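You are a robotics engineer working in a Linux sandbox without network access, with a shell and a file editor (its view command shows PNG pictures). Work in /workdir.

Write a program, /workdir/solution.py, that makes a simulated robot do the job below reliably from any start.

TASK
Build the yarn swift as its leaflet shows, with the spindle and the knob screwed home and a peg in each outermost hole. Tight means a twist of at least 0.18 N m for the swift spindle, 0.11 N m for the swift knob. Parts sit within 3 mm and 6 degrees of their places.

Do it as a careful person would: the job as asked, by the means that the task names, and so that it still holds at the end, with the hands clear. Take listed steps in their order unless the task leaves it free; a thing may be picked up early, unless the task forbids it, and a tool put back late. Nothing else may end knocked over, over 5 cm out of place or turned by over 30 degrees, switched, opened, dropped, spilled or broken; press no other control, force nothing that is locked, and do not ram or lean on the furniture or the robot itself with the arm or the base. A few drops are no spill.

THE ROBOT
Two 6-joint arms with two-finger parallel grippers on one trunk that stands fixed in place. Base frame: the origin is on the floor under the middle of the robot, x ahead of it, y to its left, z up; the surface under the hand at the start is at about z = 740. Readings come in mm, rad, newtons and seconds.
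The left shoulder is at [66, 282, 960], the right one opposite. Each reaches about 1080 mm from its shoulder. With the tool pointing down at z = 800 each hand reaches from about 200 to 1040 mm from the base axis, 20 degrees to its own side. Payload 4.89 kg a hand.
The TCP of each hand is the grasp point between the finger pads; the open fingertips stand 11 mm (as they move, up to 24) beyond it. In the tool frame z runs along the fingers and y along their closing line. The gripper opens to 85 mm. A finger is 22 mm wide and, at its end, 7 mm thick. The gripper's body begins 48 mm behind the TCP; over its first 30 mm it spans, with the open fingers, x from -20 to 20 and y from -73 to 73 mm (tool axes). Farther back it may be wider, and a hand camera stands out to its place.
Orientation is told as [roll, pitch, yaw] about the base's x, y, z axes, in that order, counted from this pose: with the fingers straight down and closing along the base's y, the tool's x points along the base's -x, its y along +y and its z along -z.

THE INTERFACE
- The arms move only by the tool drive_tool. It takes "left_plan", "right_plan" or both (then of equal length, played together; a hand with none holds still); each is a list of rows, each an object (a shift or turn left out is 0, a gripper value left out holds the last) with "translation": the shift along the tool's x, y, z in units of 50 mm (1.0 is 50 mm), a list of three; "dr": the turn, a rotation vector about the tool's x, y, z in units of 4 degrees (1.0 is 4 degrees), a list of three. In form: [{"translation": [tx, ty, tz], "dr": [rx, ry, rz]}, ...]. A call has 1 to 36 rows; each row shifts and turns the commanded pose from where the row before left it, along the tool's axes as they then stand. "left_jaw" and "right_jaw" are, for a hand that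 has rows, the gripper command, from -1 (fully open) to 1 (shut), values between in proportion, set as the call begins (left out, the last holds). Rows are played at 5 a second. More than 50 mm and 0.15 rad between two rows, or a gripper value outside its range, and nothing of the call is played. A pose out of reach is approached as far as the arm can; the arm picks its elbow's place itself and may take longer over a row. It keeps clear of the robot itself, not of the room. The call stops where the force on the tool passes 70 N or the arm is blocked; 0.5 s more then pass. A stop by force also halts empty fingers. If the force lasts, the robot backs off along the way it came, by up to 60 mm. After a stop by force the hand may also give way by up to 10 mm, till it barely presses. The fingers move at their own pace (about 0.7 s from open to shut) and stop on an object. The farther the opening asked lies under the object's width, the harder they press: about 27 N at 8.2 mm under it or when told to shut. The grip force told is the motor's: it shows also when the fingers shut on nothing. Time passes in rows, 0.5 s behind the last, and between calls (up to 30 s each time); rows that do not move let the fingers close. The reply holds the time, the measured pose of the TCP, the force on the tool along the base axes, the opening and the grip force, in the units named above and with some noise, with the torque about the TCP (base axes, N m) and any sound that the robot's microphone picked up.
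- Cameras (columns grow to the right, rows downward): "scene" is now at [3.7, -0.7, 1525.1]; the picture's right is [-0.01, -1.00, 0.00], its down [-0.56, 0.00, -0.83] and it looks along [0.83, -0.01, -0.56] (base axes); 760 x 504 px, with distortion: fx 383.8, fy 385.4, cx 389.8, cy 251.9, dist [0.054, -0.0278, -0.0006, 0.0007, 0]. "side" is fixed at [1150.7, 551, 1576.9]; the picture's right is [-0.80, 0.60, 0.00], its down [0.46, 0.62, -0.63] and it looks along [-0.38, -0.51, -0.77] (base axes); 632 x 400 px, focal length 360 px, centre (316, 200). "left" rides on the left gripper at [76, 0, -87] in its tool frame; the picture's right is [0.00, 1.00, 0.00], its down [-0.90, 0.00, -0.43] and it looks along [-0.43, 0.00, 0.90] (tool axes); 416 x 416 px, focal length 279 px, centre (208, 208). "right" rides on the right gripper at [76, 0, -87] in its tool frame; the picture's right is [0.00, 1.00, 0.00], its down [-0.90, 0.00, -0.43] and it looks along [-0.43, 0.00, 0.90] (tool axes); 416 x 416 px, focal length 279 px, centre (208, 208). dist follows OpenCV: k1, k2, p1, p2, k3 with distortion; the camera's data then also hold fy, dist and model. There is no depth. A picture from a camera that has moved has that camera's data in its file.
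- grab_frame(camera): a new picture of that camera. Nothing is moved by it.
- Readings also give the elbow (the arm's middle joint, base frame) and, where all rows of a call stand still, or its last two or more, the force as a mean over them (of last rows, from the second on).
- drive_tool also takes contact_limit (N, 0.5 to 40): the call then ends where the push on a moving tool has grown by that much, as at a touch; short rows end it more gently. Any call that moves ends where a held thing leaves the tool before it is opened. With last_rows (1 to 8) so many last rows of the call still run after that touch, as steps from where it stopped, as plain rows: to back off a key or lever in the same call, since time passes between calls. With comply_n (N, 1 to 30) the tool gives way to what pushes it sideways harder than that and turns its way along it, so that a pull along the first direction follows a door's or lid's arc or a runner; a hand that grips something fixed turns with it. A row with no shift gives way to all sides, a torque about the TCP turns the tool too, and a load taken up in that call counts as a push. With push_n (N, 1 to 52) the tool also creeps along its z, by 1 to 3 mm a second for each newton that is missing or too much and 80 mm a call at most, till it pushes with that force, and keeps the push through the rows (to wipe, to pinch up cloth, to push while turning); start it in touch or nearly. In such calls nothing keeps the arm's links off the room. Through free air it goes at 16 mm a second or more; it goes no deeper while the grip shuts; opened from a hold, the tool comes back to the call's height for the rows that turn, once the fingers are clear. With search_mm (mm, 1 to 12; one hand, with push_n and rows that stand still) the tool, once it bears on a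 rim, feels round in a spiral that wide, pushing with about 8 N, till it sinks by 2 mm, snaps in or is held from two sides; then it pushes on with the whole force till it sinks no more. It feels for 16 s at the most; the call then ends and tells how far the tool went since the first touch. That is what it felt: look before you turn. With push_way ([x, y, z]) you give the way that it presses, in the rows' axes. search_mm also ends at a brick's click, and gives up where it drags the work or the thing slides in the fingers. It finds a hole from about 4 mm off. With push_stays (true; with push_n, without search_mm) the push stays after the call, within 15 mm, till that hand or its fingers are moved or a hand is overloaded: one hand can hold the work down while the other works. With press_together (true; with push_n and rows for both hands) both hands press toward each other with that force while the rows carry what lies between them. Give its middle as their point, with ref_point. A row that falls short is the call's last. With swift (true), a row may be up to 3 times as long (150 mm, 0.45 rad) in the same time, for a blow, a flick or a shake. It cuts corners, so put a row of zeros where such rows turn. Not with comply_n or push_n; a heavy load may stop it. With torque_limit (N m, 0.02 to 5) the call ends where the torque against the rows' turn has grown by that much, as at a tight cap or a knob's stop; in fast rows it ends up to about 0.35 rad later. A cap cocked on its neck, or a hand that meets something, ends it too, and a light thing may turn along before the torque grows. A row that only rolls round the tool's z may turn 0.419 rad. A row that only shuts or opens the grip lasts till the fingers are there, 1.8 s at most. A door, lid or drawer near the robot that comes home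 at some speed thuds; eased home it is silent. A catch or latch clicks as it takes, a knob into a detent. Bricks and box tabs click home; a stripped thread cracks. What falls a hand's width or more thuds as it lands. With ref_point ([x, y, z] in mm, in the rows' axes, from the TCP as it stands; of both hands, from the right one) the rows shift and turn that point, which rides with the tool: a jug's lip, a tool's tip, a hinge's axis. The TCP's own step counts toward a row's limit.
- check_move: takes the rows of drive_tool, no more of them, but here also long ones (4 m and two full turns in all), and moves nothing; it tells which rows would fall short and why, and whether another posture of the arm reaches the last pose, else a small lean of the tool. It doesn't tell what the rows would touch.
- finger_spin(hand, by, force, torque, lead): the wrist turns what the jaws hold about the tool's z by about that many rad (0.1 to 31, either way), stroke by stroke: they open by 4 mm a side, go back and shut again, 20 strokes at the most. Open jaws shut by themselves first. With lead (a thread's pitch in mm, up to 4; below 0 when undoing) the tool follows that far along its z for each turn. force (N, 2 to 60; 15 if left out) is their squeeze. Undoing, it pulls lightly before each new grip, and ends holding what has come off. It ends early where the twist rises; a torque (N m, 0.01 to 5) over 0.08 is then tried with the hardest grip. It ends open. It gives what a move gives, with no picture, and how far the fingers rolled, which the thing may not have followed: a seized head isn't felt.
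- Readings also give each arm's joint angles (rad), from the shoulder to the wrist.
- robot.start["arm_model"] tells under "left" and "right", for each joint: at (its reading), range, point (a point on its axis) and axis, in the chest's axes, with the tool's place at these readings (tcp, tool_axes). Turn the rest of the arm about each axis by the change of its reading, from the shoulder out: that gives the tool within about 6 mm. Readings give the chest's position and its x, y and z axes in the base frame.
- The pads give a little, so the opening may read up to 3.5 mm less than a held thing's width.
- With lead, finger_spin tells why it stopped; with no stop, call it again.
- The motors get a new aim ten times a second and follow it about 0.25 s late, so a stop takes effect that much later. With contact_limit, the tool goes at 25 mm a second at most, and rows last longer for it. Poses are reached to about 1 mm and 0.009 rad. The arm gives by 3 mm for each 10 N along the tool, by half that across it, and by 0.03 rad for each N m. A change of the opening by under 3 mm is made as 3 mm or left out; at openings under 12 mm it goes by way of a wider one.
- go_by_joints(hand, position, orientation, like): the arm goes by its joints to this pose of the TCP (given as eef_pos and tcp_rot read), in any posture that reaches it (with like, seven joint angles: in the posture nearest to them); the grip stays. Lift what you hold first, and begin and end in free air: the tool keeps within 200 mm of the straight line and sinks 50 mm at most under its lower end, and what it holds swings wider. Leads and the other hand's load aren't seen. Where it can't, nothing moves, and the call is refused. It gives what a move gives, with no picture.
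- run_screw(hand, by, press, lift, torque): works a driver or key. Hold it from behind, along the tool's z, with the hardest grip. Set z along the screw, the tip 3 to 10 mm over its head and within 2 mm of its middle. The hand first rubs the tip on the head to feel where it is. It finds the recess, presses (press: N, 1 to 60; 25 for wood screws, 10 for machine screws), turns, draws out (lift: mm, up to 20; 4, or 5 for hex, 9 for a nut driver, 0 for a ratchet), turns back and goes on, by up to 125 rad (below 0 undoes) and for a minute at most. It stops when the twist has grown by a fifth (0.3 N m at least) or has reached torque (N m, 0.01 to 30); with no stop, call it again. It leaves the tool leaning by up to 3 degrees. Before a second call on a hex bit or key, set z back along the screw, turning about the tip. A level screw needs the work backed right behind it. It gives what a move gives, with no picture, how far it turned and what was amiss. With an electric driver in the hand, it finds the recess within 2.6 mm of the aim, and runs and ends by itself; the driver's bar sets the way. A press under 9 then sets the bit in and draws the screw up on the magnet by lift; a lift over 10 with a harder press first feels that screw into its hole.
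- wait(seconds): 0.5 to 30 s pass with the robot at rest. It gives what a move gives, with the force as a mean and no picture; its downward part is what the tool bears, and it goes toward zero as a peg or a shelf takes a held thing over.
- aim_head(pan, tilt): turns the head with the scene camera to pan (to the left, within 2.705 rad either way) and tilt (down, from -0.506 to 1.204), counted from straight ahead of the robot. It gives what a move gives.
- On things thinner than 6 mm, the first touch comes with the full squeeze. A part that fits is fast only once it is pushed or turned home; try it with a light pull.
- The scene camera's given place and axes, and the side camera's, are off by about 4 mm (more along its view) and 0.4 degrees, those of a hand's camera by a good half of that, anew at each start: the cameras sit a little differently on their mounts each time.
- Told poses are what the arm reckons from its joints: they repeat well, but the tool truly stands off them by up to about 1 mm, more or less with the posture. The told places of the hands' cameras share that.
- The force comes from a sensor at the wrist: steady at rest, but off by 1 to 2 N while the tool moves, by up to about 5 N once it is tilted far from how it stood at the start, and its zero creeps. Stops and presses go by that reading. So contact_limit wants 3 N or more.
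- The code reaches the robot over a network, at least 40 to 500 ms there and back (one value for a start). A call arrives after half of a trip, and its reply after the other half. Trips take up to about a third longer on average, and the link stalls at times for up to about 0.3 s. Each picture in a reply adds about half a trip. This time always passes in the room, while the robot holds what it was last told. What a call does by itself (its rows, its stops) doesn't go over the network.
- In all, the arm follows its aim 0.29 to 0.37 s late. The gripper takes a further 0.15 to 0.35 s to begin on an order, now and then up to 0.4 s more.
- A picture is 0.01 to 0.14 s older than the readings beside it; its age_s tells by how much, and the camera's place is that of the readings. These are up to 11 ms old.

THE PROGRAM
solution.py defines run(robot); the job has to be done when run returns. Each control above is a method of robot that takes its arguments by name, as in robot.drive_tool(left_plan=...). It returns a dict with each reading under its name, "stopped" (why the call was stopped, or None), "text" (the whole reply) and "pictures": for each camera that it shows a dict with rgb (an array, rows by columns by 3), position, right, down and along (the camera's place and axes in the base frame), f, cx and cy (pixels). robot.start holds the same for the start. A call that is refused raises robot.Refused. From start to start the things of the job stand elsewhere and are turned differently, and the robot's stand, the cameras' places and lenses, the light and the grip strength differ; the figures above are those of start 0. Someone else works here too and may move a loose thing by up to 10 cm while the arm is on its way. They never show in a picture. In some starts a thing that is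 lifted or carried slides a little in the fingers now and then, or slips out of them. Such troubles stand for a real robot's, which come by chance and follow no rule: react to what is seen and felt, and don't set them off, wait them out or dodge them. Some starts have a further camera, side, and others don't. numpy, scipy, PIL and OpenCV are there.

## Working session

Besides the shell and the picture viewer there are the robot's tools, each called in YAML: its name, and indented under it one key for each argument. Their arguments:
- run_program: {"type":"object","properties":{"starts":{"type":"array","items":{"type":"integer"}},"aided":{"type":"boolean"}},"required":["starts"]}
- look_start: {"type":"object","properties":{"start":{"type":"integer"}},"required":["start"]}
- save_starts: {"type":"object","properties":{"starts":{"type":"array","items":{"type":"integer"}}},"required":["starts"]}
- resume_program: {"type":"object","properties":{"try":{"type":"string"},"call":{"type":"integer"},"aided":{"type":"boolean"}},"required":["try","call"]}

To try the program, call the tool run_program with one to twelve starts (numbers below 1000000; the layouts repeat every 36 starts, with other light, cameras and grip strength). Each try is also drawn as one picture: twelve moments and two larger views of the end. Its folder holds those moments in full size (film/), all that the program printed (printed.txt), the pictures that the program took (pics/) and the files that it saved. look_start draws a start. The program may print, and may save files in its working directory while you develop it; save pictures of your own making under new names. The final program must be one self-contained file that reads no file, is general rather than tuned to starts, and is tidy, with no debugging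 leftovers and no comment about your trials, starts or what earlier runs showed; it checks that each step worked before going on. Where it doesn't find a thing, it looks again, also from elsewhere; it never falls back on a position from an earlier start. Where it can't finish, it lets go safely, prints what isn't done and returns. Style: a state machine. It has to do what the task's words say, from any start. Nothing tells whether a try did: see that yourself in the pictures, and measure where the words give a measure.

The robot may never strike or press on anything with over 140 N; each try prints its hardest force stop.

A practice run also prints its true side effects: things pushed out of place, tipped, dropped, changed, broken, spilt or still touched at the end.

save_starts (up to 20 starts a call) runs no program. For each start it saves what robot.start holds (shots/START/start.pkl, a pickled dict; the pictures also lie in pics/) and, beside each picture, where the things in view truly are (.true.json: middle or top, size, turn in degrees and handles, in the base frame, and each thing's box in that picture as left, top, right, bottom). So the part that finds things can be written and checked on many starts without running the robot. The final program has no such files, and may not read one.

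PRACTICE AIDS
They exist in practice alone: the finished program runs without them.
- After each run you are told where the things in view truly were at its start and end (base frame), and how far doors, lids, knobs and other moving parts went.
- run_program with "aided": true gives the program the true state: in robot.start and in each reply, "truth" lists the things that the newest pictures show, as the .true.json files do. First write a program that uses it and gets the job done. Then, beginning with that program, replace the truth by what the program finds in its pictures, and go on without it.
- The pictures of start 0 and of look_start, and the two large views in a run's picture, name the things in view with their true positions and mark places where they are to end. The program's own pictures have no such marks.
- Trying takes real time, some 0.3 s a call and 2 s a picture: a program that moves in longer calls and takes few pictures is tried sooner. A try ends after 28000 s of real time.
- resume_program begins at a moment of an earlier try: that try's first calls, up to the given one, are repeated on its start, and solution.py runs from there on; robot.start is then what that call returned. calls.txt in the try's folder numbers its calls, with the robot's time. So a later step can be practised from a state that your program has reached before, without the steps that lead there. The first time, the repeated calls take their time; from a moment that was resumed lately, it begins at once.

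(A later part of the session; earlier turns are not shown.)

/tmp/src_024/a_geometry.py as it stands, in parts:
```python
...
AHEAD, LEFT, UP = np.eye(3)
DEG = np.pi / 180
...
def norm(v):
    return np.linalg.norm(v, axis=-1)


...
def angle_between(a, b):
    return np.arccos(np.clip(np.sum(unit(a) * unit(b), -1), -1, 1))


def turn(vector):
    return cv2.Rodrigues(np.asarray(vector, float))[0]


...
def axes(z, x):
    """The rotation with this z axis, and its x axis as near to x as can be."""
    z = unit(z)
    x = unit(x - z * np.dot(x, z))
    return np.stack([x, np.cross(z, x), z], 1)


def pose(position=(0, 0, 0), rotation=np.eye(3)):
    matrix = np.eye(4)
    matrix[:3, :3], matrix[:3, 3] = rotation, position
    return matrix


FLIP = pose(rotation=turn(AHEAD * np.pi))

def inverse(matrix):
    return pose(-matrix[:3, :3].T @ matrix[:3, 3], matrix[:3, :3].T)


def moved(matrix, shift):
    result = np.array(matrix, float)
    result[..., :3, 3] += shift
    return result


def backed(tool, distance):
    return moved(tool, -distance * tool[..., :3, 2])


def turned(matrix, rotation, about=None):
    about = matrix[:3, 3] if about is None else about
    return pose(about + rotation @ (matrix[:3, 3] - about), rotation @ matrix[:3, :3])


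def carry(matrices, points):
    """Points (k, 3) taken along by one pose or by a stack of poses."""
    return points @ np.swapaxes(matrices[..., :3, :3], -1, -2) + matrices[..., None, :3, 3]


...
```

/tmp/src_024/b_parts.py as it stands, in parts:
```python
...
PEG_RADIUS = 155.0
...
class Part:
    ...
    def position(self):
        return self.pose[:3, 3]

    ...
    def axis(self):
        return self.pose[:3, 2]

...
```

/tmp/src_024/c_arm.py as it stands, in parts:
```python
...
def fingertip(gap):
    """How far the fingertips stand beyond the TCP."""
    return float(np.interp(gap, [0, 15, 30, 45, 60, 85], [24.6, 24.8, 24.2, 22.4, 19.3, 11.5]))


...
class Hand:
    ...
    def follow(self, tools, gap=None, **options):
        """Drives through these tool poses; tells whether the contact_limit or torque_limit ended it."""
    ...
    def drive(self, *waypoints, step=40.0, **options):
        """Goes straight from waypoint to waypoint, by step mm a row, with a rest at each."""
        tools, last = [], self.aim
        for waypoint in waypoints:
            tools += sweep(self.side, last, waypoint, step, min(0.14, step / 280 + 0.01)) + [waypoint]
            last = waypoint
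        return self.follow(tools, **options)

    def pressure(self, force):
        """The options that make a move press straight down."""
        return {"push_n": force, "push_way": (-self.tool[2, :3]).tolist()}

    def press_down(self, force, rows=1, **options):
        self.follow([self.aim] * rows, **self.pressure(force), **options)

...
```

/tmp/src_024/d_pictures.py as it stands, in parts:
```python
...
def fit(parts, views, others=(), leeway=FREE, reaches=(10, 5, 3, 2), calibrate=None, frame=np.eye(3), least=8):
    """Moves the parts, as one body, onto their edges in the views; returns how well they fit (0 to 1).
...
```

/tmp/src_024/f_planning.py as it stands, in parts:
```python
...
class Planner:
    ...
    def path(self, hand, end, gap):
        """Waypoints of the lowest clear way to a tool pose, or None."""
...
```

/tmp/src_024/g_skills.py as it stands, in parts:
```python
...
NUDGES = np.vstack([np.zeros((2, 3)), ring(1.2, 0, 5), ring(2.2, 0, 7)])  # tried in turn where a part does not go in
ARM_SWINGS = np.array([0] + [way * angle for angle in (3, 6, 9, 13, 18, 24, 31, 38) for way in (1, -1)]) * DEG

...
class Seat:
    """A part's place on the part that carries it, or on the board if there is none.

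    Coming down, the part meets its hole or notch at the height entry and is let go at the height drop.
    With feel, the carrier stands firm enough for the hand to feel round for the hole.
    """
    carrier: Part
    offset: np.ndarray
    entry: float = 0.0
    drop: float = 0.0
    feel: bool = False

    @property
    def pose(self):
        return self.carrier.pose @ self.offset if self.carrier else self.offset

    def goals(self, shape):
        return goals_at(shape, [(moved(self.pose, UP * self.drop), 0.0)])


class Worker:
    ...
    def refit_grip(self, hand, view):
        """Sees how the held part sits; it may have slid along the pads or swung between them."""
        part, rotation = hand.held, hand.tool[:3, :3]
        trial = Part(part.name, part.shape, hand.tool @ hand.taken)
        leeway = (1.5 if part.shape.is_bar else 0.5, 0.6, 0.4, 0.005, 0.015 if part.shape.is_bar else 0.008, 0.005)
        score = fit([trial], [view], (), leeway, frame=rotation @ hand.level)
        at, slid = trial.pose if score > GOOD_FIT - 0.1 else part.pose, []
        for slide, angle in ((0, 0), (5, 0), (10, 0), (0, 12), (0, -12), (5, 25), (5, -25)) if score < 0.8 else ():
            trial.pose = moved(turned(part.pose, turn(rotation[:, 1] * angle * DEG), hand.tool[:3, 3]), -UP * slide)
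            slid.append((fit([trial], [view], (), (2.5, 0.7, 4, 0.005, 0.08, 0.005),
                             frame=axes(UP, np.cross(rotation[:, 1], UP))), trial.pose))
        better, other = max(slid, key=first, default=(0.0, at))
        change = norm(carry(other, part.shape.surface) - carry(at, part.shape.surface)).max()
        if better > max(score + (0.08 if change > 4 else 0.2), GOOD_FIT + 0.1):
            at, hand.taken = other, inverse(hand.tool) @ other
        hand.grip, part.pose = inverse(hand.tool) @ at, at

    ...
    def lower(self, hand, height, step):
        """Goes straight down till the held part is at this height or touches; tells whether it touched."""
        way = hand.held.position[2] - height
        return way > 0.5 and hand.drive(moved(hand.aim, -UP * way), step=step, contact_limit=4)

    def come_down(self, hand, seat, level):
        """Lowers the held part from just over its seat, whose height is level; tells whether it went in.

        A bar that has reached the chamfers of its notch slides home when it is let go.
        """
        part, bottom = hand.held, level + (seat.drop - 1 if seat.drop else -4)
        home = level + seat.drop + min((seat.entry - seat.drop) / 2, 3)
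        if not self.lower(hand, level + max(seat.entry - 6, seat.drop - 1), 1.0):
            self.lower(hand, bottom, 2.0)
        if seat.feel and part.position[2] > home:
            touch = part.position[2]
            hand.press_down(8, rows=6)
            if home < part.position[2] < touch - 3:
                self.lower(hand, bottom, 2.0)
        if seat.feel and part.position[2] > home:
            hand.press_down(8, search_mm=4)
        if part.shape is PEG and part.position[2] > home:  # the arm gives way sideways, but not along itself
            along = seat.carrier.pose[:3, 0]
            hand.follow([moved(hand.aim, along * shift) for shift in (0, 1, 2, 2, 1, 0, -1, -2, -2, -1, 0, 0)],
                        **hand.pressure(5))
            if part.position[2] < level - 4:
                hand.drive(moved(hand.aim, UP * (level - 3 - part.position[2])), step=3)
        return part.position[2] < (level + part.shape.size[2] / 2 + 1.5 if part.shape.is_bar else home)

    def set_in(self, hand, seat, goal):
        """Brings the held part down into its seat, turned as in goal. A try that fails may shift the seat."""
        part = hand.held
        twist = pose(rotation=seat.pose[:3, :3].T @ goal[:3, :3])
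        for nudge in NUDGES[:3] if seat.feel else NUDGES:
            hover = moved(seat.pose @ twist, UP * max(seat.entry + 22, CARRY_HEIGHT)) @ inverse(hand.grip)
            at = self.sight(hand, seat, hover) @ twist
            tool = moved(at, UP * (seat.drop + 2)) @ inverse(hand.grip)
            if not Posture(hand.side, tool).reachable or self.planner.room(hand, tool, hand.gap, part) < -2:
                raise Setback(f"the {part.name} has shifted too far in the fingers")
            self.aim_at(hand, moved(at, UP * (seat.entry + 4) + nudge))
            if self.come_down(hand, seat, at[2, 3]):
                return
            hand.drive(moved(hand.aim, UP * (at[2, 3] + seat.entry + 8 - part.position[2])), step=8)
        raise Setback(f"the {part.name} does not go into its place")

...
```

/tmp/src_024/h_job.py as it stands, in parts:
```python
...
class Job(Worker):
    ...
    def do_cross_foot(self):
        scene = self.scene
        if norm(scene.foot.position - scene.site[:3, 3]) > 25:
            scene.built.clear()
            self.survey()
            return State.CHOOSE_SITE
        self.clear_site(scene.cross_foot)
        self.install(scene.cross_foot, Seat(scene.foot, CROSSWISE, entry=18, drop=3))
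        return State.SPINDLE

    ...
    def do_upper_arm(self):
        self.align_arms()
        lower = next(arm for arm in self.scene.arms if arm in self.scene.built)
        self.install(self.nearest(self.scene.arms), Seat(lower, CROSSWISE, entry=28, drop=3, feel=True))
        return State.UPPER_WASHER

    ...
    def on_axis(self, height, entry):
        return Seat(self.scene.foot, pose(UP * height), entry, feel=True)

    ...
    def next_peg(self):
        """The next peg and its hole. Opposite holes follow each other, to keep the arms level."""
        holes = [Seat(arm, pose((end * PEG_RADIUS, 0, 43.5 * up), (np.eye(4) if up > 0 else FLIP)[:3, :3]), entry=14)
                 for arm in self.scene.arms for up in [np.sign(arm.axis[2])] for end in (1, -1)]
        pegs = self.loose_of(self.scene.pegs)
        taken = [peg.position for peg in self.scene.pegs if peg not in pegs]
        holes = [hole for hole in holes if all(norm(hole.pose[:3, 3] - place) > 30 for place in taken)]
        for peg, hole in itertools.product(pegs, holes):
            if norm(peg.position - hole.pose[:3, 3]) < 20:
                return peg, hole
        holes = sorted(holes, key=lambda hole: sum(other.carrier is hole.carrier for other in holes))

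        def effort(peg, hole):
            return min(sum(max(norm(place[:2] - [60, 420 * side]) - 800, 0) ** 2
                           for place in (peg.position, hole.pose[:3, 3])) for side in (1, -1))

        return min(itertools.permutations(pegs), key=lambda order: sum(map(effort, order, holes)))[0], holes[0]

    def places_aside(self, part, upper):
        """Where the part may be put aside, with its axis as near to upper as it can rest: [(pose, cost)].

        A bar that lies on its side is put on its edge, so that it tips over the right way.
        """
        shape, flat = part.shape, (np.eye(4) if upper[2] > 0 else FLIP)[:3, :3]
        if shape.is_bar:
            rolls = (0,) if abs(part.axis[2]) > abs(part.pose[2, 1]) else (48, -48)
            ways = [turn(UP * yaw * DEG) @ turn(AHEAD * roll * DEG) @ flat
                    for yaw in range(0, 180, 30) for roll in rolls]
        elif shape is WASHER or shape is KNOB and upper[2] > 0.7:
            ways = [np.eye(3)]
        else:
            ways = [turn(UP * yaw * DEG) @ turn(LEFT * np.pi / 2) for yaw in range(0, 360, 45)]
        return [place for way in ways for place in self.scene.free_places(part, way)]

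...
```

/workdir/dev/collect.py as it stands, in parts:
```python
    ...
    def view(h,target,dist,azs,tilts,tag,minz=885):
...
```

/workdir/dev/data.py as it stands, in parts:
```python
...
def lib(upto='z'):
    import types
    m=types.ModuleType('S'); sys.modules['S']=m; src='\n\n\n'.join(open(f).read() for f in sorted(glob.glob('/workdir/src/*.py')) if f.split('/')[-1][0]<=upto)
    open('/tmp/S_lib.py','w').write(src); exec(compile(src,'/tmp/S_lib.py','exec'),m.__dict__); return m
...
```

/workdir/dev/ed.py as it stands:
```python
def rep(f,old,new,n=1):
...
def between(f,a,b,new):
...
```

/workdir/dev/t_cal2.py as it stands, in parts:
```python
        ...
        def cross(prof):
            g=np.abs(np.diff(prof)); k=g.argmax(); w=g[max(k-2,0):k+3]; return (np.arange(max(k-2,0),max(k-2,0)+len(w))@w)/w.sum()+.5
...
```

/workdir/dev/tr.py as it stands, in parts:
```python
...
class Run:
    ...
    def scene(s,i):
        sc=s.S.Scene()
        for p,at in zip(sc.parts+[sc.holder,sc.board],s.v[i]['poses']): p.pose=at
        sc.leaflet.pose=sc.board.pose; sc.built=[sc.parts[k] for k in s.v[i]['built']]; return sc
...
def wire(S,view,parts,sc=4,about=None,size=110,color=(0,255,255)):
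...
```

```bash
cd /workdir; cat src/d_pictures.py src/e_finding.py
```

```text
# --------------------------------------------------------------------------
# Pictures, and fitting the parts' models to them
# --------------------------------------------------------------------------

# Each colour is a streak from one (ln R/G, ln B/G) to another, counted from the board's
# green, with a width and a range of brightness as a multiple of the board's.
COLOURS = {
    "green": ((-0.08, 0.02), (0.02, -0.08), 0.07, (0.0, 9.0)),
    "white": ((0.13, 0.07), (0.24, -0.03), 0.07, (0.7, 9.0)),
    "steel": ((0.16, 0.06), (0.24, 0.00), 0.07, (0.0, 9.0)),
    "pale": ((0.29, -0.16), (0.43, -0.50), 0.075, (0.0, 9.0)),
    "brown": ((0.44, -0.15), (0.60, -0.52), 0.075, (0.0, 1.15)),
    "red": ((0.64, -0.20), (0.84, -0.55), 0.12, (0.0, 9.0)),
    "yellow": ((0.34, -0.80), (0.50, -1.90), 0.16, (0.0, 9.0)),
}
# How far a fit may expect a part to be off: three shifts, then three turns.
FREE = (15, 15, 15, 0.4, 0.4, 0.4)
RESTING = (15, 15, 0.005, 1e-5, 1e-5, 0.4)
FIXED = (0.01, 0.01, 0.01, 1e-4, 1e-4, 1e-4)


def sample(image, pixels):
    """The image's values at (rows, columns, 2) sub-pixel places."""
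    return cv2.remap(image, pixels.astype(np.float32), None, cv2.INTER_LINEAR, borderMode=cv2.BORDER_REPLICATE)


class Camera:
    """What is known about a camera beyond its told data."""

    def __init__(self):
        self.correction = np.eye(4)  # its true pose in the frame of its told pose
        self.green, self.brightness = np.array([-0.15, -0.1]), 110.0  # how it sees the board


class View:
    """One picture. Parts held by the hand that took it are remembered as they then were."""

    def __init__(self, picture, camera, board, hand=None):
        self.camera, self.hand = camera, hand
        self.told = pose(picture["position"], np.stack([picture[k] for k in ("right", "down", "along")], 1))
        self.focal = np.array([picture["f"], picture.get("fy", picture["f"])])
        self.centre = np.array([picture["cx"], picture["cy"]]) - 0.5
        self.rgb = np.asarray(picture["rgb"], np.float32)
        if picture.get("dist") is not None:
            matrix = np.array([[self.focal[0], 0, self.centre[0]], [0, self.focal[1], self.centre[1]], [0, 0, 1]])
            self.rgb = cv2.undistort(self.rgb, matrix, np.array(picture["dist"], float))
        self.clear = np.zeros(self.rgb.shape[:2], np.uint8)
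        self.clear[3:-3, 3:-3] = 1
        self.held = Part("held", hand.held.shape, hand.held.pose) if hand and hand.held else None
        if hand:
            self.mask_gripper(hand.tool, hand.gap)
        smooth = cv2.GaussianBlur(self.rgb, (0, 0), 0.7) + 4
        self.chroma = np.log(smooth[..., ::2] / smooth[..., 1:2])
        self.brightness = smooth.mean(-1)
        self.balance(board)
        overexposed = (smooth[..., 0] > 252) & (self.chroma[..., 1] < -0.12)  # wood whose red is cut off
        self.chroma[overexposed, 0] = np.maximum(self.chroma[overexposed, 0], 0.3)
        self.maps = {}

    @property
    def pose(self):
        return self.told @ self.camera.correction

    def project(self, points):
        at = self.pose
        local = (points - at[:3, 3]) @ at[:3, :3]
        return local[..., :2] / np.maximum(local[..., 2:], 1) * self.focal + self.centre, local[..., 2]

    def shows(self, points):
        pixels, depth = self.project(points)
        limit = np.array(self.clear.shape[::-1]) - 1
        columns, rows = np.moveaxis(np.clip(np.round(pixels), 0, limit).astype(int), -1, 0)
        return (self.clear[rows, columns] > 0) & (depth > 10)

    def mask_gripper(self, tool, gap):
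        spheres = gripper_spheres(gap)
        pixels, depth = self.project(carry(tool, spheres[:, :3]))
        covered = np.zeros_like(self.clear)
        for side in (1, -1):
            finger = (spheres[:, 3] == 0) & (side * spheres[:, 1] >= 0)
            cv2.fillConvexPoly(covered, cv2.convexHull(np.round(pixels[finger]).astype(np.int32)), 1)
        for pixel, distance, radius in zip(pixels, depth, spheres[:, 3]):
            if radius and distance > 2 * radius:
                cv2.circle(covered, tuple(int(c) for c in pixel), int(radius * self.focal[0] / distance), 1, -1)
        self.clear[cv2.dilate(covered, np.ones((9, 9), np.uint8)) > 0] = 0

    def balance(self, board):
        """Takes the colour cast and the exposure from the bare part of the board."""
        points = carry(board.pose, grid(range(-170, 171, 10), range(-370, 371, 10), [BOARD_SIZE[2] / 2]))
        pixels = self.project(points[self.shows(points)])[0][None]
        if pixels.size > 200:
            chroma, brightness = sample(self.chroma, pixels)[0], sample(self.brightness, pixels)[0]
            bare = (chroma[:, 0] < min(np.percentile(chroma[:, 0], 20) + 0.05, 0)) & (brightness > 35)
            if bare.sum() > 50:
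                self.camera.green, self.camera.brightness = np.median(chroma[bare], 0), np.median(brightness[bare])
        self.chroma -= self.camera.green
        self.brightness /= self.camera.brightness

    def likeness(self, colour):
        """How much each pixel looks like this colour, from 0 to 1."""
        if colour not in self.maps:
            start, end, width, (darkest, brightest) = COLOURS[colour]
            offset, streak = self.chroma - np.float32(start), np.subtract(end, start, dtype=np.float32)
            share = np.clip(offset @ streak / (streak @ streak), 0, 1)
            distance = np.sum((offset - share[..., None] * streak) ** 2, -1) / width ** 2
            lit = np.clip(1 + 4 * np.minimum(self.brightness - darkest, brightest - self.brightness), 0, 1)
            self.maps[colour] = (lit / (1 + distance ** 2)).astype(np.float32)
        return self.maps[colour]

    def unhidden(self, points, parts):
        """Which points are in the picture with none of these parts in front of them."""
        seen = self.shows(points)
        if parts and seen.any():
            steps = np.cumsum(np.linspace(2, 8, 24))
            rays = points[seen, None] + steps[:, None] * unit(self.pose[:3, 3] - points[seen])[:, None]
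            seen[seen] = clearance(rays, np.minimum(0.2 * steps - 0.6, 1.5), parts, 1.0) > 0
        return seen


@dataclass
class Edge:
    """Points along one kind of edge of a part, with their outward normals in a picture.

    slack is the width in pixels of a thin side face, either rim of which may be what shows.
    telling marks the few points that tell a right fit from a nearly right one, such as a bar's ends.
    """
    colour: str
    kind: str
    points: np.ndarray
    normals: np.ndarray
    slack: np.ndarray
    telling: np.ndarray

    def keep(self, chosen):
        self.points, self.normals = self.points[chosen], self.normals[chosen]
        self.slack, self.telling = self.slack[chosen], self.telling[chosen]


def corners_in_front(view, part, body):
    """The body's corners in the part's frame; what reaches behind the camera is cut off."""
    depth = view.project(carry(part.pose, body.corners))[1] - 30
    front, back = np.flatnonzero(depth > 0), np.flatnonzero(depth <= 0)
    cuts = [body.corners[i] + (body.corners[j] - body.corners[i]) * depth[i] / (depth[i] - depth[j])
            for i in front for j in back]
    return np.vstack([body.corners[front], *cuts])


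def outline(view, part):
    """The edges of the part as this view sees them."""
    shape, edges, hulls = part.shape, [], []
    eye = carry(inverse(part.pose), view.pose[None, :3, 3])[0]
    for body, colour in shape.bodies:
        corners = corners_in_front(view, part, body)
        if not len(corners):
            continue
        pixels, depth = view.project(carry(part.pose, corners))
        order = cv2.convexHull(pixels.astype(np.float32), returnPoints=False)[:, 0]
        order = np.append(order, order[0])
        sides = np.diff(pixels[order], axis=0)
        normals = unit(sides[:, ::-1] * [1, -1])
        hulls.append((normals, np.sum(normals * pixels[order[:-1]], -1)))
        lengths = np.append(0, np.cumsum(norm(sides)))
        places = np.arange(1.5, lengths[-1], np.clip(lengths[-1] / 150, 4, 7))
        side = np.searchsorted(lengths, places) - 1
        share = (places - lengths[side]) / np.diff(lengths)[side]
        a, b = order[side], order[side + 1]
        share = share * depth[a] / (share * depth[a] + (1 - share) * depth[b])
        local = corners[a] + share[:, None] * (corners[b] - corners[a])
        points, slack = carry(part.pose, local), np.zeros(len(local))
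        if shape.is_bar or shape is WASHER:
            local[:, 2] = np.clip(eye[2], body.corners[:, 2].min(), body.corners[:, 2].max())
            slack = np.sum((view.project(points)[0] - view.project(carry(part.pose, local))[0]) * normals[side], -1)
        at_end = np.abs(local[:, 0]) > (shape.size[0] / 2 - 0.01 if shape.is_bar else np.inf)
        edges.append(Edge(colour, "outer", points, normals[side], np.where(slack < 7, slack, 0), at_end))
    for index, edge in enumerate(edges):
        for normals, offsets in hulls[:index] + hulls[index + 1:]:
            edge.keep(((view.project(edge.points)[0] + edge.normals) @ normals.T - offsets).max(-1) > 0.3)
    for kind, points, along in shape.marks(eye):
        points, along = carry(part.pose, points), along @ part.pose[:3, :3].T
        normals = unit((view.project(points + along)[0] - view.project(points)[0])[:, ::-1] * [1, -1])
        edges.append(Edge(shape.colour, kind, points, normals, np.zeros(len(points)), np.ones(len(points), bool)))
        edges[-1].keep(view.unhidden(points, [part]))
    return edges


def find_edge(view, edge, reach):
    """Where in the picture each of the edge's points shows, and how plainly (0 to 1)."""
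    pixels, normals = view.project(edge.points)[0], edge.normals
    offsets = np.arange(-reach - 3, reach + 4)
    places = pixels[:, None] + offsets[:, None] * normals[:, None]
    along = normals[:, None, ::-1] * [1, -1]
    rgb = sum(sample(view.rgb, places + shift * along) for shift in (-1, 0, 1)) / 3
    like = sum(sample(view.likeness(edge.colour), places + shift * along) for shift in (-1, 1)) / 2
    inside, outside = (like[:, :-6] + like[:, 1:-5]) / 2, (like[:, 5:-1] + like[:, 6:]) / 2
    contrast = norm(rgb[:, 2:-4] - rgb[:, 4:-2]) / (norm(rgb[:, 2:-4] + rgb[:, 4:-2]) + 60)
    contrast = np.minimum(contrast / 0.08, 1)
    if edge.kind == "blank":
        return pixels, np.clip(0.7 - contrast[:, reach - 2:reach + 3].max(1), 0, 1)
    plain = inside * contrast
    if edge.kind == "outer":
        plain = np.maximum(inside - outside, 0.45 * plain) * (0.5 + 0.5 * contrast)
    rows = np.arange(len(pixels))
    best = np.argmax(plain * np.exp(-0.5 * (offsets[3:-3] / (reach + 0.5)) ** 2), 1)
    window = rgb[rows[:, None], best[:, None] + np.arange(7)]
    slope = np.sum(np.diff(window, axis=1) * unit(window[:, 5] - window[:, 1])[:, None], -1)
    slope = np.maximum(slope - 0.4 * slope[:, 1:5].max(1, keepdims=True), 0) + 1e-6
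    offset = offsets[3 + best] + slope @ np.arange(-2.5, 3) / slope.sum(1)
    return pixels + offset[:, None] * normals, plain[rows, best]


class Match:
    """The edge points of some parts that one view sees, and where it shows them."""

    def __init__(self, view, parts, others, reach):
        self.view, edges = view, []
        if view.held and view.hand.held not in parts:
            others = others + [view.held]
        for part in parts:
            own = outline(view, part)
            if own:
                seen = view.unhidden(np.vstack([edge.points for edge in own]),
                                     [other for other in parts + others if other is not part])
                for edge, chosen in zip(own, np.split(seen, np.cumsum([len(edge.points) for edge in own]))):
                    edge.keep(chosen)
                edges += [edge for edge in own if len(edge.points)]
        self.size = sum(len(edge.points) for edge in edges)
        if edges:
            self.points, self.normals, self.slack, self.telling = (
                np.concatenate([getattr(edge, name) for edge in edges])
                for name in ("points", "normals", "slack", "telling"))
            self.kinds = np.concatenate([[edge.kind] * len(edge.points) for edge in edges])
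            self.found, self.plain = map(np.concatenate, zip(*(find_edge(view, edge, reach) for edge in edges)))

    def errors(self):
        errors = np.sum((self.found - self.view.project(self.points)[0]) * self.normals, -1)
        errors = np.where(errors < -self.slack / 2, errors + self.slack, errors)
        return errors * (self.kinds != "blank")

    def equations(self, middle, scale):
        """Normal equations for a shift and turn of the parts about middle, and of the camera.

        Blur and glare may widen or narrow a whole outline a little, which is allowed for.
        """
        at, errors = self.view.pose, self.errors()
        pixels, depth = self.view.project(self.points)
        local = np.column_stack([self.normals * self.view.focal,
                                 np.sum(self.normals * (self.view.centre - pixels), -1)]) / depth[:, None]
        slopes = local @ at[:3, :3].T
        jacobian = np.column_stack([slopes, np.cross(self.points - middle, slopes), -local,
                                    np.cross(local, (self.points - at[:3, 3]) @ at[:3, :3]), self.kinds == "outer"])
        weights = np.maximum(self.plain - 0.15, 0) / (1 + (errors / scale) ** 2) ** 2
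        weights *= 4 * min(1, 40 / self.size) * (self.kinds != "blank") / (1 + np.minimum(self.slack, 2))
        normal, right = jacobian.T @ (weights[:, None] * jacobian), jacobian.T @ (weights * errors)
        widening = normal[:12, 12] / (normal[12, 12] + 0.4 ** -2)
        return normal[:12, :12] - np.outer(widening, normal[12, :12]), right[:12] - widening * right[12]


def fit(parts, views, others=(), leeway=FREE, reaches=(10, 5, 3, 2), calibrate=None, frame=np.eye(3), least=8):
    """Moves the parts, as one body, onto their edges in the views; returns how well they fit (0 to 1).

    The leeway counts along the axes of frame, and edges are sought within each of the reaches
    (pixels) in turn. With calibrate, that camera's mounting is fitted along with the parts.
    A fit that rests on fewer than least edge points counts for nothing.
    """
    parts, others = list(parts), [other for other in others if other not in parts and other.pose is not None]
    mounting = [2, 2, 5] + [0.005] * 3 if calibrate else [1e-6] * 6
    basis = np.kron(np.eye(4), frame)
    stiffness = basis @ np.diag(np.array([*leeway, *mounting], float) ** -2) @ basis.T
    total = np.zeros(12)
    for reach in reaches:
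        matches = [match for match in (Match(view, parts, others, reach) for view in views) if match.size]
        if sum(match.size for match in matches) < least:
            return 0.0
        for scale in (0.9 * reach, 0.6 * reach, 0.4 * reach):
            middle = parts[0].position
            normal, right = map(sum, zip(*(match.equations(middle, scale) for match in matches)))
            step = np.linalg.solve(normal + stiffness, right - stiffness @ total)
            total += step
            change = moved(turned(np.eye(4), turn(step[3:6]), middle), step[:3])
            for part in parts:
                part.pose = change @ part.pose
            for match in matches:
                match.points = carry(change, match.points)
            if calibrate:
                calibrate.correction = calibrate.correction @ pose(step[6:9], turn(step[9:]))
    support = np.concatenate([np.minimum(match.plain / 0.5, 1) / (1 + (match.errors() / 1.5) ** 4)
                              for match in matches])
    telling = np.concatenate([match.telling for match in matches])
    detail = (support[telling].sum() + 3) / (telling.sum() + 3)
    return float(support[~telling].sum() / ((~telling).sum() + 3) * (0.65 + 0.35 * detail))
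# --------------------------------------------------------------------------
# Finding things whose place is not known
# --------------------------------------------------------------------------

GOOD_FIT = 0.5


def ground(board, point):
    """The height of the board or the table at this point."""
    local = carry(inverse(board.pose), np.asarray(point, float)[None])[0]
    return BOARD_TOP if np.all(np.abs(local[:2]) < BOARD_SIZE[:2] / 2) else TABLE_TOP


def laid(shape, position, rotation, floor):
    """The pose of a shape that is turned like this and touches the floor."""
    lowest = min((body.corners @ rotation[2]).min() for body, _ in shape.bodies)
    return pose((position[0], position[1], floor - lowest), rotation)


def rested(part, board):
    """The nearest pose in which the part lies or stands squarely on the board, the table or the holder."""
    rotation, floor = part.pose[:3, :3], ground(board, part.position)
    if part.shape.is_bar:
        upper = max((sign * rotation[:, i] for i in (1, 2) for sign in (1, -1)), key=lambda face: face[2])
    elif abs(part.axis[2]) > 0.7:
        upper, floor = part.axis * np.sign(part.axis[2]), floor + HOLDER_FLOOR * (part.shape is PEG)
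    else:
        upper = UP - part.axis * part.axis[2]
    return laid(part.shape, part.position, swing(upper, UP) @ rotation, floor)


def silhouette(view, parts, colours):
    """The pixels that the parts' bodies of these colours cover, with a margin."""
    covered = np.zeros_like(view.clear)
    for part in parts:
        for body, colour in part.shape.bodies:
            pixels, depth = view.project(carry(part.pose, body.corners))
            if colour in colours and depth.min() > 10:
                cv2.fillConvexPoly(covered, cv2.convexHull(np.round(pixels).astype(np.int32)), 1)
    return cv2.dilate(covered, np.ones((5, 5), np.uint8)) > 0


def colour_map(views, colour, cells, heights, known):
    """How much the cells (rows, columns, 2) show this colour, but for the known parts that have it.

    A view does not count against a cell that a known part hides from it.
    """
    total, count = np.zeros((2, *cells.shape[:2]), np.float32)
    alike = ("brown", "red") if colour in ("brown", "red") else (colour,)
    for view in views:
        parts = [part for part in known + [view.held] if part and part.shape is not BOARD]
        like = view.likeness(colour) * ~silhouette(view, parts, alike)
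        weight = np.where(silhouette(view, parts, COLOURS), np.maximum(like, 0.15), np.float32(1))
        if colour == "pale":
            like = like - 2 * np.clip(0.7 - view.brightness / cv2.blur(view.brightness, (17, 17)), 0, 1)
        for height in heights:
            points = np.dstack([cells, np.full(cells.shape[:2], height)])
            seen, pixels = view.shows(points), view.project(points)[0]
            total += seen * sample(like * weight, pixels)
            count += seen * sample(weight, pixels)
    return total / (count + 0.3)


def stencil(length, width, yaw, cell, holes=()):
    """Weights that answer to a patch of this size with a border of another colour."""
    half = int(np.hypot(length, width) / 2 / cell) + 6
    x, y = np.mgrid[-half:half + 1, -half:half + 1] * cell
    along, across = x * np.cos(yaw) + y * np.sin(yaw), y * np.cos(yaw) - x * np.sin(yaw)
    if length == width:
        excess = np.hypot(along, across) - width / 2
    else:
        excess = np.maximum(np.abs(along) - length / 2, np.abs(across) - width / 2)
    inside, border = excess < 0, (excess > 2 * cell) & (excess < 5.5 * cell)
    weights = inside / inside.sum() - (1.3 if length == width else 0.8) * border / border.sum()
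    for place in holes:
        hole = np.hypot(along - place, across) < 3.5
        weights += 0.6 / len(holes) * (inside / inside.sum() - hole / hole.sum())
    return weights.astype(np.float32)


def peaks(image, cells, length, width, yaws, count, holes=()):
    """The places and turns at which such a patch shows best: [(x, y, yaw)]."""
    cell = cells[1, 0, 0] - cells[0, 0, 0]
    answers = np.array([cv2.filter2D(image, -1, stencil(length, width, yaw, cell, holes),
                                     borderType=cv2.BORDER_CONSTANT) for yaw in yaws])
    best, found = answers.max(0), []
    while len(found) < count and best.max() > 0.12:
        index = np.unravel_index(best.argmax(), best.shape)
        yaw = yaws[answers[(slice(None), *index)].argmax()]
        found.append((*cells[index], yaw))
        offset = (cells - cells[index]) @ turn(UP * yaw)[:2, :2]
        best[(np.abs(offset[..., 0]) < 0.3 * length + 8) & (np.abs(offset[..., 1]) < 0.5 * width + 6)] = 0
    return found


def cells_within(low, high, cell):
    return np.stack(np.mgrid[low[0]:high[0]:cell, low[1]:high[1]:cell], -1)


def work_area(board):
    return cells_within(board.position - [280, 560, 0], board.position + [236, 560, 0], 2.0)


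def best_views(views, point, count=4):
    """The nearest few of the views that show this point."""
    showing = [view for view in views if view.shows(point)]
    return sorted(showing, key=lambda view: norm(view.pose[:3, 3] - point))[:count]


def attitudes(shape, yaw):
    """The ways in which a shape may come to rest, as rotations."""
    def around(tilt, count):
        return [turn(UP * (yaw + 2 * np.pi * i / count)) @ turn(LEFT * tilt * DEG) for i in range(count)]

    if shape.is_bar:
        return [turn(UP * yaw) @ turn(AHEAD * roll * DEG) for roll in (0, 180, 25, -25, 155, -155, 90, -90)]
    if shape is WASHER:
        return around(0, 1) + around(25, 3) + around(90, 3)
    if shape is KNOB:
        return around(0, 1) + around(180, 1) + around(90, 8)
    if shape is SPINDLE:
        return around(0, 1) + around(90, 10) + around(45, 6)
    return around(0, 1) + around(90, 2)


def sunk(part, others):
    """How deep the part would lie in the table or in these others; below 0 if it would touch nothing."""
    points = part.shape.surface
    if part.shape in (PEG, SPINDLE) and part.axis[2] > 0.95:
        pin = norm(points[:, :2]) < 4.5
        return max(-clearance(carry(part.pose, points[~pin]), 0.0, others, 12.0),
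                   min(-clearance(carry(part.pose, points[pin]), 0.0, others, 12.0), 0))
    return -clearance(carry(part.pose, points), 0.0, others, 12.0)


def settle(part, views, others, board, score):
    """Lets the part rest squarely if it nearly does or if the pictures allow it; returns its fit."""
    flat = Part(part.name, part.shape, rested(part, board))
    tilt, drop = norm(turn_vector(flat.pose[:3, :3] @ part.pose[:3, :3].T)), abs(flat.position[2] - part.position[2])
    if tilt < 35 * DEG and drop < 7:
        flat_score = fit([flat], views, others, RESTING, (5, 3, 2))
        if flat_score > score - (0.2 if tilt < 6 * DEG and drop < 3.5 else 0.06) and sunk(flat, others + [board]) < 2.5:
            part.pose = flat.pose
            return max(score, flat_score + 0.02)
    return score


def overhang(part, others):
    """How far the part's middle lies outside the points that would bear it."""
    points = carry(part.pose, part.shape.surface)
    room = clearance(points[:, None], 0.0, others, 12.0)
    bearing_points = points[room < max(room.min(), 0) + 3, :2].astype(np.float32)
    return max(-cv2.pointPolygonTest(cv2.convexHull(bearing_points), tuple(part.middle[:2]), True), 0)


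def oddness(part, others):
    """How much a fit counts less because the part would hardly rest like this."""
    tilt = angle_between(part.axis, UP) / DEG
    restful = (0, 90) if part.shape in (PEG, SPINDLE) else (0, 90, 180)
    leaning = min(min(abs(tilt - rest) for rest in restful) / 25, 1)
    depth = sunk(part, others)
    toppling = min(overhang(part, others) / 8, 1) if leaning > 0.6 else 0
    on_edge = (part.shape is WASHER) * (1 - abs(part.axis[2])) ** 2
    return 0.06 * leaning + 0.1 * toppling + 0.2 * on_edge + 0.03 * max(depth - 3, 0) + 0.01 * max(-depth - 4, 0)


def recognise(part, views, others, board, spot, yaw, lift=0.0):
    """Tries each way of lying at a spot and gives the part the best; returns how well it fits."""
    others = [other for other in others if other is not part and other.pose is not None]
    solid, guesses = others + [board], [part.pose] * (part.pose is not None)
    for rotation in attitudes(part.shape, yaw):
        middle = np.array([*spot[:2], 0]) - rotation @ part.shape.middle
        guesses.append(laid(part.shape, middle, rotation, ground(board, middle) + lift))

    def rough(guess):
        trial = Part(part.name, part.shape, guess)
        return fit([trial], views, others, FREE, (10, 8, 4)) - oddness(trial, solid), trial.pose

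    def fine(guess):
        trial = Part(part.name, part.shape, guess)
        score = settle(trial, views, others, board, fit([trial], views, others, FREE, (6, 4, 3, 2)))
        return score - oddness(trial, solid), trial.pose

    finds = [fine(at) for _, at in sorted(map(rough, guesses), key=first, reverse=True)[:4]]
    if part.shape.radius > 30:
        best = max(finds, key=first)[1]
        finds += [fine(moved(best, shift * best[:3, 0 if part.shape.is_bar else 2])) for shift in (-18, -8, 8, 18)]
    score, part.pose = max(finds, key=first)
    if part.shape is WASHER and part.axis[2] < 0:
        part.pose = part.pose @ FLIP
    return score


def search(part, views, others, board, lift=0.0):
    """Looks for the part all over the board and round it; returns how well the best find fits."""
    shape = part.shape
    others = [other for other in others if other is not part and other.pose is not None]
    cells = work_area(board)
    yaws = np.arange(0, np.pi, 3 * DEG)
    if shape.is_bar:
        holes = sorted({middle[0] for middle, _, _ in shape.rims}) if shape is ARM else ()
        patches = [([shape.size[2]], *shape.size[:2], yaws, holes)]
    elif shape is PEG:
        patches = [([35, 55, 75, 95], 13, 13, [0.0], ()), ([4], 95, 13, yaws[::3], ())]
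    else:
        patches = [([min(shape.radius, 30) / 2], shape.band[2], shape.band[2], [0.0], ())]
    finds = [(0.0, None)]
    for heights, length, width, turns, holes in patches:
        heights = np.add(heights, BOARD_TOP + lift)
        image = colour_map(views, shape.colour, cells, heights, others)
        for x, y, yaw in peaks(image, cells, length, width, turns, 6, holes):
            trial = Part(part.name, shape)
            score = recognise(trial, best_views(views, np.array([x, y, heights.mean()])), others, board,
                              (x, y), yaw, lift + HOLDER_FLOOR * (len(heights) > 1))
            finds.append((score - 0.08 * sum(norm(trial.position - miss) < 30 for miss in part.misses), trial.pose))
            if max(score for score, _ in finds) > 0.75:
                break
    score, at = max(finds, key=first)
    part.pose = at if score > GOOD_FIT else None
    return score


def find_board(board, view):
    cells = cells_within((400, -900), (1300, 900), 5.0)
    image = colour_map([view], "green", cells, [BOARD_TOP], [])
    for x, y, yaw in peaks(image, cells, *BOARD_SIZE[:2], np.arange(-20, 21, 2) * DEG, 1):
        board.pose = laid(BOARD, (x, y), turn(UP * yaw), TABLE_TOP)
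        return fit([board], [view], (), RESTING, (10, 6, 3))
    return 0.0


def find_holder(holder, pegs, views, others, board):
    """The holder has the board's colour, so it is looked for under the row of pegs."""
    places = np.array([peg.position for peg in pegs])
    middle = places.mean(0)
    along = np.linalg.svd(places - middle)[2][0]
    trials = []
    for way in (along, -along):
        end = middle + way * ((places - middle) @ way).min()
        trial = Part(holder.name, HOLDER, laid(HOLDER, end + 50 * way, turn(UP * bearing(way)), BOARD_TOP))
        score = fit([trial], best_views(views, middle), others, (1, 1, *RESTING[2:5], 0.01), (3, 2))
        trials.append((score, trial.pose))
    holder.pose = max(trials, key=first)[1]


def tell_feet_apart(swift_foot, cross_foot, views, others):
    """The feet differ only by the insert in the notch of the swift foot."""
    def insert_shows(at):
        views_of_it = best_views(views, at[:3, 3])
        plain, insert = (fit([Part("foot", shape, at)], views_of_it, others, FIXED, (2,))
                         for shape in (CROSS_FOOT, SWIFT_FOOT))
        return (at[2, 2] > 0.5) * (1 + insert - plain)

    if insert_shows(cross_foot.pose) > insert_shows(swift_foot.pose):
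        swift_foot.pose, cross_foot.pose = cross_foot.pose, swift_foot.pose
```

```bash
cd /workdir/dev; export OMP_NUM_THREADS=1 OPENBLAS_NUM_THREADS=1; cat ed.py; cat > /tmp/t1.py <<'E'
import sys; sys.path.insert(0,'/workdir/dev')
import data,tr,numpy as np,cv2
S=data.lib(); np.set_printoptions(precision=1,suppress=True)
r=tr.Run(S,'024_start0'); ims=[]
for i in (47,49,51,52):
    sc=r.scene(i); v=r.view(i,sc); part=v.hand.held; tool=r.v[i]['tool']; rot=tool[:3,:3]
    print(i,[ (t['centre'],t['tilt']) for t in r.v[i]['truth'] if 'washer' in t['name']][:2], part.position)
    for slide, angle in ((0, 0), (5, 0), (0, 12), (0, -12), (5, 25), (5, -25)):
        t=S.Part('',part.shape,S.moved(S.turned(part.pose,S.turn(rot[:,1]*angle*S.DEG),tool[:3,3]),-S.UP*slide))
        s=S.fit([t],[v],(),(2.5,0.7,4,0.005,0.08,0.005),frame=S.axes(S.UP,np.cross(rot[:,1],S.UP)))
        print('  ',slide,angle,'%.2f'%s,t.position,'tilt %.0f'%(S.angle_between(t.axis,S.UP)/S.DEG), 'chg %.1f'%S.norm(S.carry(t.pose,part.shape.surface)-S.carry(part.pose,part.shape.surface)).max())
    ims.append(tr.wire(S,v,[part],3,part.position,130))
cv2.imwrite('/workdir/view/m.png',np.hstack(ims)[...,::-1])
E
python /tmp/t1.py
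```

```text
def rep(f,old,new,n=1):
    f='/workdir/'+(f if '/' in f else 'src/'+f); s=open(f).read(); assert s.count(old)==n,(f,s.count(old),old[:60]); open(f,'w').write(s.replace(old,new))
def between(f,a,b,new):
    f='/workdir/'+(f if '/' in f else 'src/'+f); s=open(f).read(); assert s.count(a)==1,(f,s.count(a),a); i=s.index(a); j=s.index(b,i+1) if b else len(s); open(f,'w').write(s[:i]+new+s[j:])
47 [([727.0, 81.0, 868.0], 0), ([931.0, 219.0, 753.0], 0)] [726.6  80.8 867. ]
   0 0 0.84 [727.1  80.5 866.4] tilt 0 chg 0.9
   5 0 0.44 [726.4  80.5 861.2] tilt 0 chg 6.0
   0 12 0.85 [726.4  80.7 867.4] tilt 1 chg 0.7
   0 -12 0.00 [738.   79.  854.8] tilt 4 chg 17.8
   5 25 0.24 [721.1  80.7 865.9] tilt 24 chg 11.5
   5 -25 0.00 [735.4  79.  854.3] tilt 22 chg 22.3
49 [([727.0, 82.0, 869.0], 13), ([931.0, 219.0, 753.0], 0)] [726.5  81.2 867.4]
   0 0 0.00 [730.5  81.  863.7] tilt 12 chg 8.7
   5 0 0.31 [726.4  81.  862. ] tilt 0 chg 5.6
   0 12 0.00 [728.9  81.7 859.7] tilt 26 chg 15.8
   0 -12 0.00 [738.2  79.6 853.7] tilt 9 chg 20.3
   5 25 0.19 [720.5  81.7 866.9] tilt 25 chg 11.8
   5 -25 0.00 [734.5  79.8 853.2] tilt 24 chg 23.9
51 [([728.0, 81.0, 869.0], 13), ([931.0, 219.0, 753.0], 0)] [726.4  81.3 867.3]
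   0 0 0.00 [731.8  79.9 863.8] tilt 12 chg 9.2
   5 0 0.26 [726.   81.2 861.8] tilt 0 chg 5.6
   0 12 0.13 [722.2  81.2 867.6] tilt 11 chg 5.9
   0 -12 0.00 [735.9  79.6 858.5] tilt 11 chg 15.7
   5 25 0.10 [719.5  82.3 871.6] tilt 18 chg 12.2
   5 -25 0.00 [733.2  79.9 856.7] tilt 21 chg 19.3
52 [([733.0, -32.0, 796.0], 18), ([931.0, 219.0, 753.0], 0)] [731.5 -31.3 790.8]
   0 0 0.00 [737.5 -33.4 779.6] tilt 13 chg 16.9
   5 0 0.82 [734.3 -33.5 793.5] tilt 17 chg 9.3
   0 12 0.00 [727.8 -29.4 792.3] tilt 12 chg 6.9
   0 -12 0.76 [737.6 -34.9 789.5] tilt 15 chg 9.5
   5 25 0.00 [723.6 -27.2 788.7] tilt 25 chg 15.1
   5 -25 0.59 [734.8 -33.3 789.1] tilt 1 chg 4.3
```

View /workdir/view/m.png

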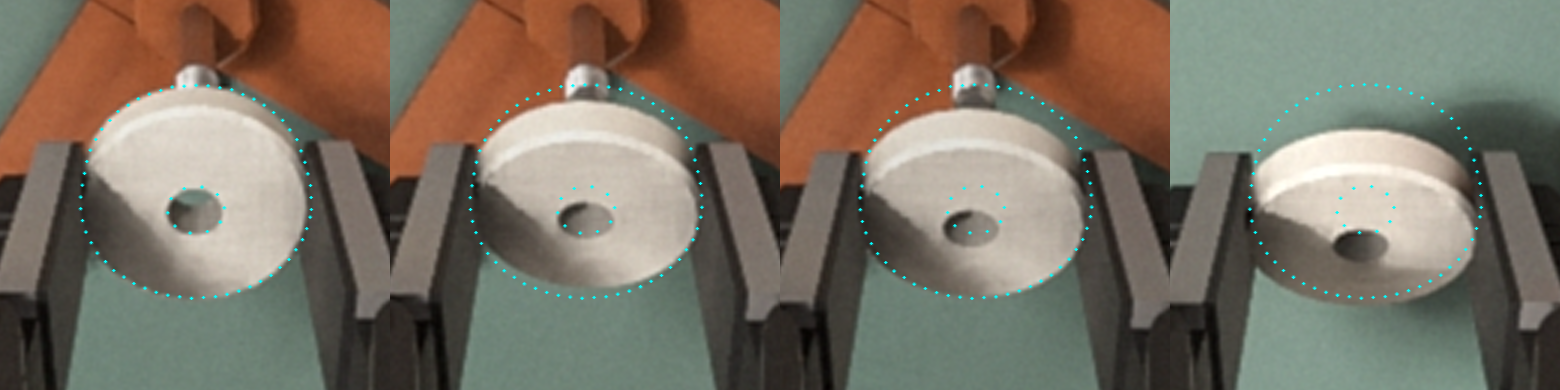

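```bash
cd /workdir/dev; export OMP_NUM_THREADS=1 OPENBLAS_NUM_THREADS=1; python - <<'E'
from ed import *
rep('g_skills.py','''        for slide, angle in ((0, 0), (5, 0), (10, 0), (0, 12), (0, -12), (5, 25), (5, -25)) if score < 0.8 else ():
            trial.pose = moved(turned(part.pose, turn(rotation[:, 1] * angle * DEG), hand.tool[:3, 3]), -UP * slide)
''','''        pads = backed(hand.tool, 5 - fingertip(hand.gap))[:3, 3]
        for slide, angle in ((0, 0), (5, 0), (10, 0), (0, 12), (0, -12), (3, 25), (3, -25)) if score < 0.8 else ():
            trial.pose = moved(turned(part.pose, turn(rotation[:, 1] * angle * DEG), pads), -UP * slide)
''')
between('g_skills.py','    def come_down(self','    def set_in(self','''    def come_down(self, hand, seat, level):
        """Lowers the held part from just over its seat, whose height is level; tells whether it went in."""
        part, bottom = hand.held, level + (seat.drop - 1 if seat.drop else -4)
        home = level + seat.drop + min((seat.entry - seat.drop) / 2, 3)
        if not self.lower(hand, level + max(seat.entry - 6, seat.drop - 1), 1.0):
            self.lower(hand, bottom, 2.0)
        if part.position[2] > home and seat.sway:
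            force, shifts = seat.sway
            hand.follow([moved(hand.aim, seat.carrier.pose[:3, :2] @ shift) for shift in shifts],
                        **hand.pressure(force))
            if part.position[2] < level - 4:
                hand.drive(moved(hand.aim, UP * (level - 3 - part.position[2])), step=3)
        elif part.position[2] > home:
            touch = part.position[2]
            hand.press_down(8, rows=6)
            if home < part.position[2] < touch - 3:
                self.lower(hand, bottom, 2.0)
            if part.position[2] > home:
                hand.press_down(8, search_mm=4)
        return part.position[2] < home

''')
rep('g_skills.py','NUDGES[:3] if seat.feel else NUDGES','NUDGES if seat.sway else NUDGES[:3]')
rep('g_skills.py','''    With feel, the carrier stands firm enough for the hand to feel round for the hole.
''','''    Should it come down on the rim, the hand feels round for the hole; a carrier too loose for that has a sway.
''')
rep('g_skills.py','    feel: bool = False\n','    sway: tuple = None\n')
rep('g_skills.py','''ARM_SWINGS =''','''# A light push (N) and the shifts, along and across the carrier, under which a part finds its way off a rim.
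NOTCH_SWAY = 3, ((0, 0), (1, 0), (1, 1), (0, 1), (-1, 1), (-1, 0), (-1, -1), (0, -1), (1, -1), (1, 0), (0, 0), (0, 0))
PEG_SWAY = 5, tuple((along, 0) for along in (0, 1, 2, 2, 1, 0, -1, -2, -2, -1, 0, 0))
ARM_SWINGS =''')
rep('h_job.py','entry=18, drop=3))','entry=18, drop=3, sway=NOTCH_SWAY))')
rep('h_job.py','entry=28, drop=3, feel=True','entry=28, drop=3')
rep('h_job.py','pose(UP * height), entry, feel=True)','pose(UP * height), entry)')
rep('h_job.py','''        holes = [Seat(arm, pose((end * PEG_RADIUS, 0, 43.5 * up), (np.eye(4) if up > 0 else FLIP)[:3, :3]), entry=14)
                 for arm in self.scene.arms for up in [np.sign(arm.axis[2])] for end in (1, -1)]
''','''        holes = [Seat(arm, face_up(arm.axis) @ pose((end * PEG_RADIUS, 0, 43.5)), entry=14, sway=PEG_SWAY)
                 for arm in self.scene.arms for end in (1, -1)]
''')
rep('h_job.py','(np.eye(4) if upper[2] > 0 else FLIP)[:3, :3]','face_up(upper)[:3, :3]')
rep('a_geometry.py','''def inverse(matrix):''','''def face_up(axis):
    """The half turn, if any, that brings the z of a part with this axis to the top."""
    return np.eye(4) if axis[2] > 0 else FLIP


def inverse(matrix):''')
E
grep -n "feel" ../src/*.py; sed -i 's/S.turn(rot\[:,1\]\*angle\*S.DEG),tool\[:3,3\])/S.turn(rot[:,1]*angle*S.DEG),S.backed(tool,5-S.fingertip(36))[:3,3])/; s/(5, 25), (5, -25)/(3,25),(3,-25)/' /tmp/t1.py; python /tmp/t1.py
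```

```text
../src/g_skills.py:17:    Should it come down on the rim, the hand feels round for the hole; a carrier too loose for that has a sway.
47 [([727.0, 81.0, 868.0], 0), ([931.0, 219.0, 753.0], 0)] [726.6  80.8 867. ]
   0 0 0.84 [727.1  80.5 866.4] tilt 0 chg 0.9
   5 0 0.44 [726.4  80.5 861.2] tilt 0 chg 6.0
   0 12 0.85 [727.   80.5 866.6] tilt 0 chg 0.7
   0 -12 0.00 [730.9  79.9 862.6] tilt 3 chg 6.9
   3 25 0.00 [729.   80.1 859.1] tilt 11 chg 11.8
   3 -25 0.62 [726.1  81.  864.9] tilt 15 chg 6.7
49 [([727.0, 82.0, 869.0], 13), ([931.0, 219.0, 753.0], 0)] [726.5  81.2 867.4]
   0 0 0.00 [730.5  81.  863.7] tilt 12 chg 8.7
   5 0 0.31 [726.4  81.  862. ] tilt 0 chg 5.6
   0 12 0.83 [726.6  81.  868.7] tilt 14 chg 5.7
   0 -12 0.00 [730.9  81.  863.5] tilt 14 chg 9.5
   3 25 0.00 [727.9  80.6 864.1] tilt 20 chg 9.6
   3 -25 0.45 [726.6  81.8 862.2] tilt 23 chg 12.4
51 [([728.0, 81.0, 869.0], 13), ([931.0, 219.0, 753.0], 0)] [726.4  81.3 867.3]
   0 0 0.00 [731.8  79.9 863.8] tilt 12 chg 9.2
   5 0 0.26 [726.   81.2 861.8] tilt 0 chg 5.6
   0 12 0.85 [727.2  80.4 869.7] tilt 15 chg 7.0
   0 -12 0.00 [730.6  80.5 865.6] tilt 13 chg 7.4
   3 25 0.00 [729.1  79.8 863.7] tilt 20 chg 10.4
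   3 -25 0.00 [730.6  80.6 864.3] tilt 7 chg 6.8
52 [([733.0, -32.0, 796.0], 18), ([931.0, 219.0, 753.0], 0)] [731.5 -31.3 790.8]
   0 0 0.00 [737.5 -33.4 779.6] tilt 13 chg 16.9
   5 0 0.82 [734.3 -33.5 793.5] tilt 17 chg 9.3
   0 12 0.00 [738.5 -35.2 781.3] tilt 26 chg 19.2
   0 -12 0.10 [720.7 -26.1 770.8] tilt 2 chg 23.8
   3 25 0.00 [736.  -34.3 788.6] tilt 21 chg 10.3
   3 -25 0.18 [731.  -31.1 791.4] tilt 8 chg 3.1
```

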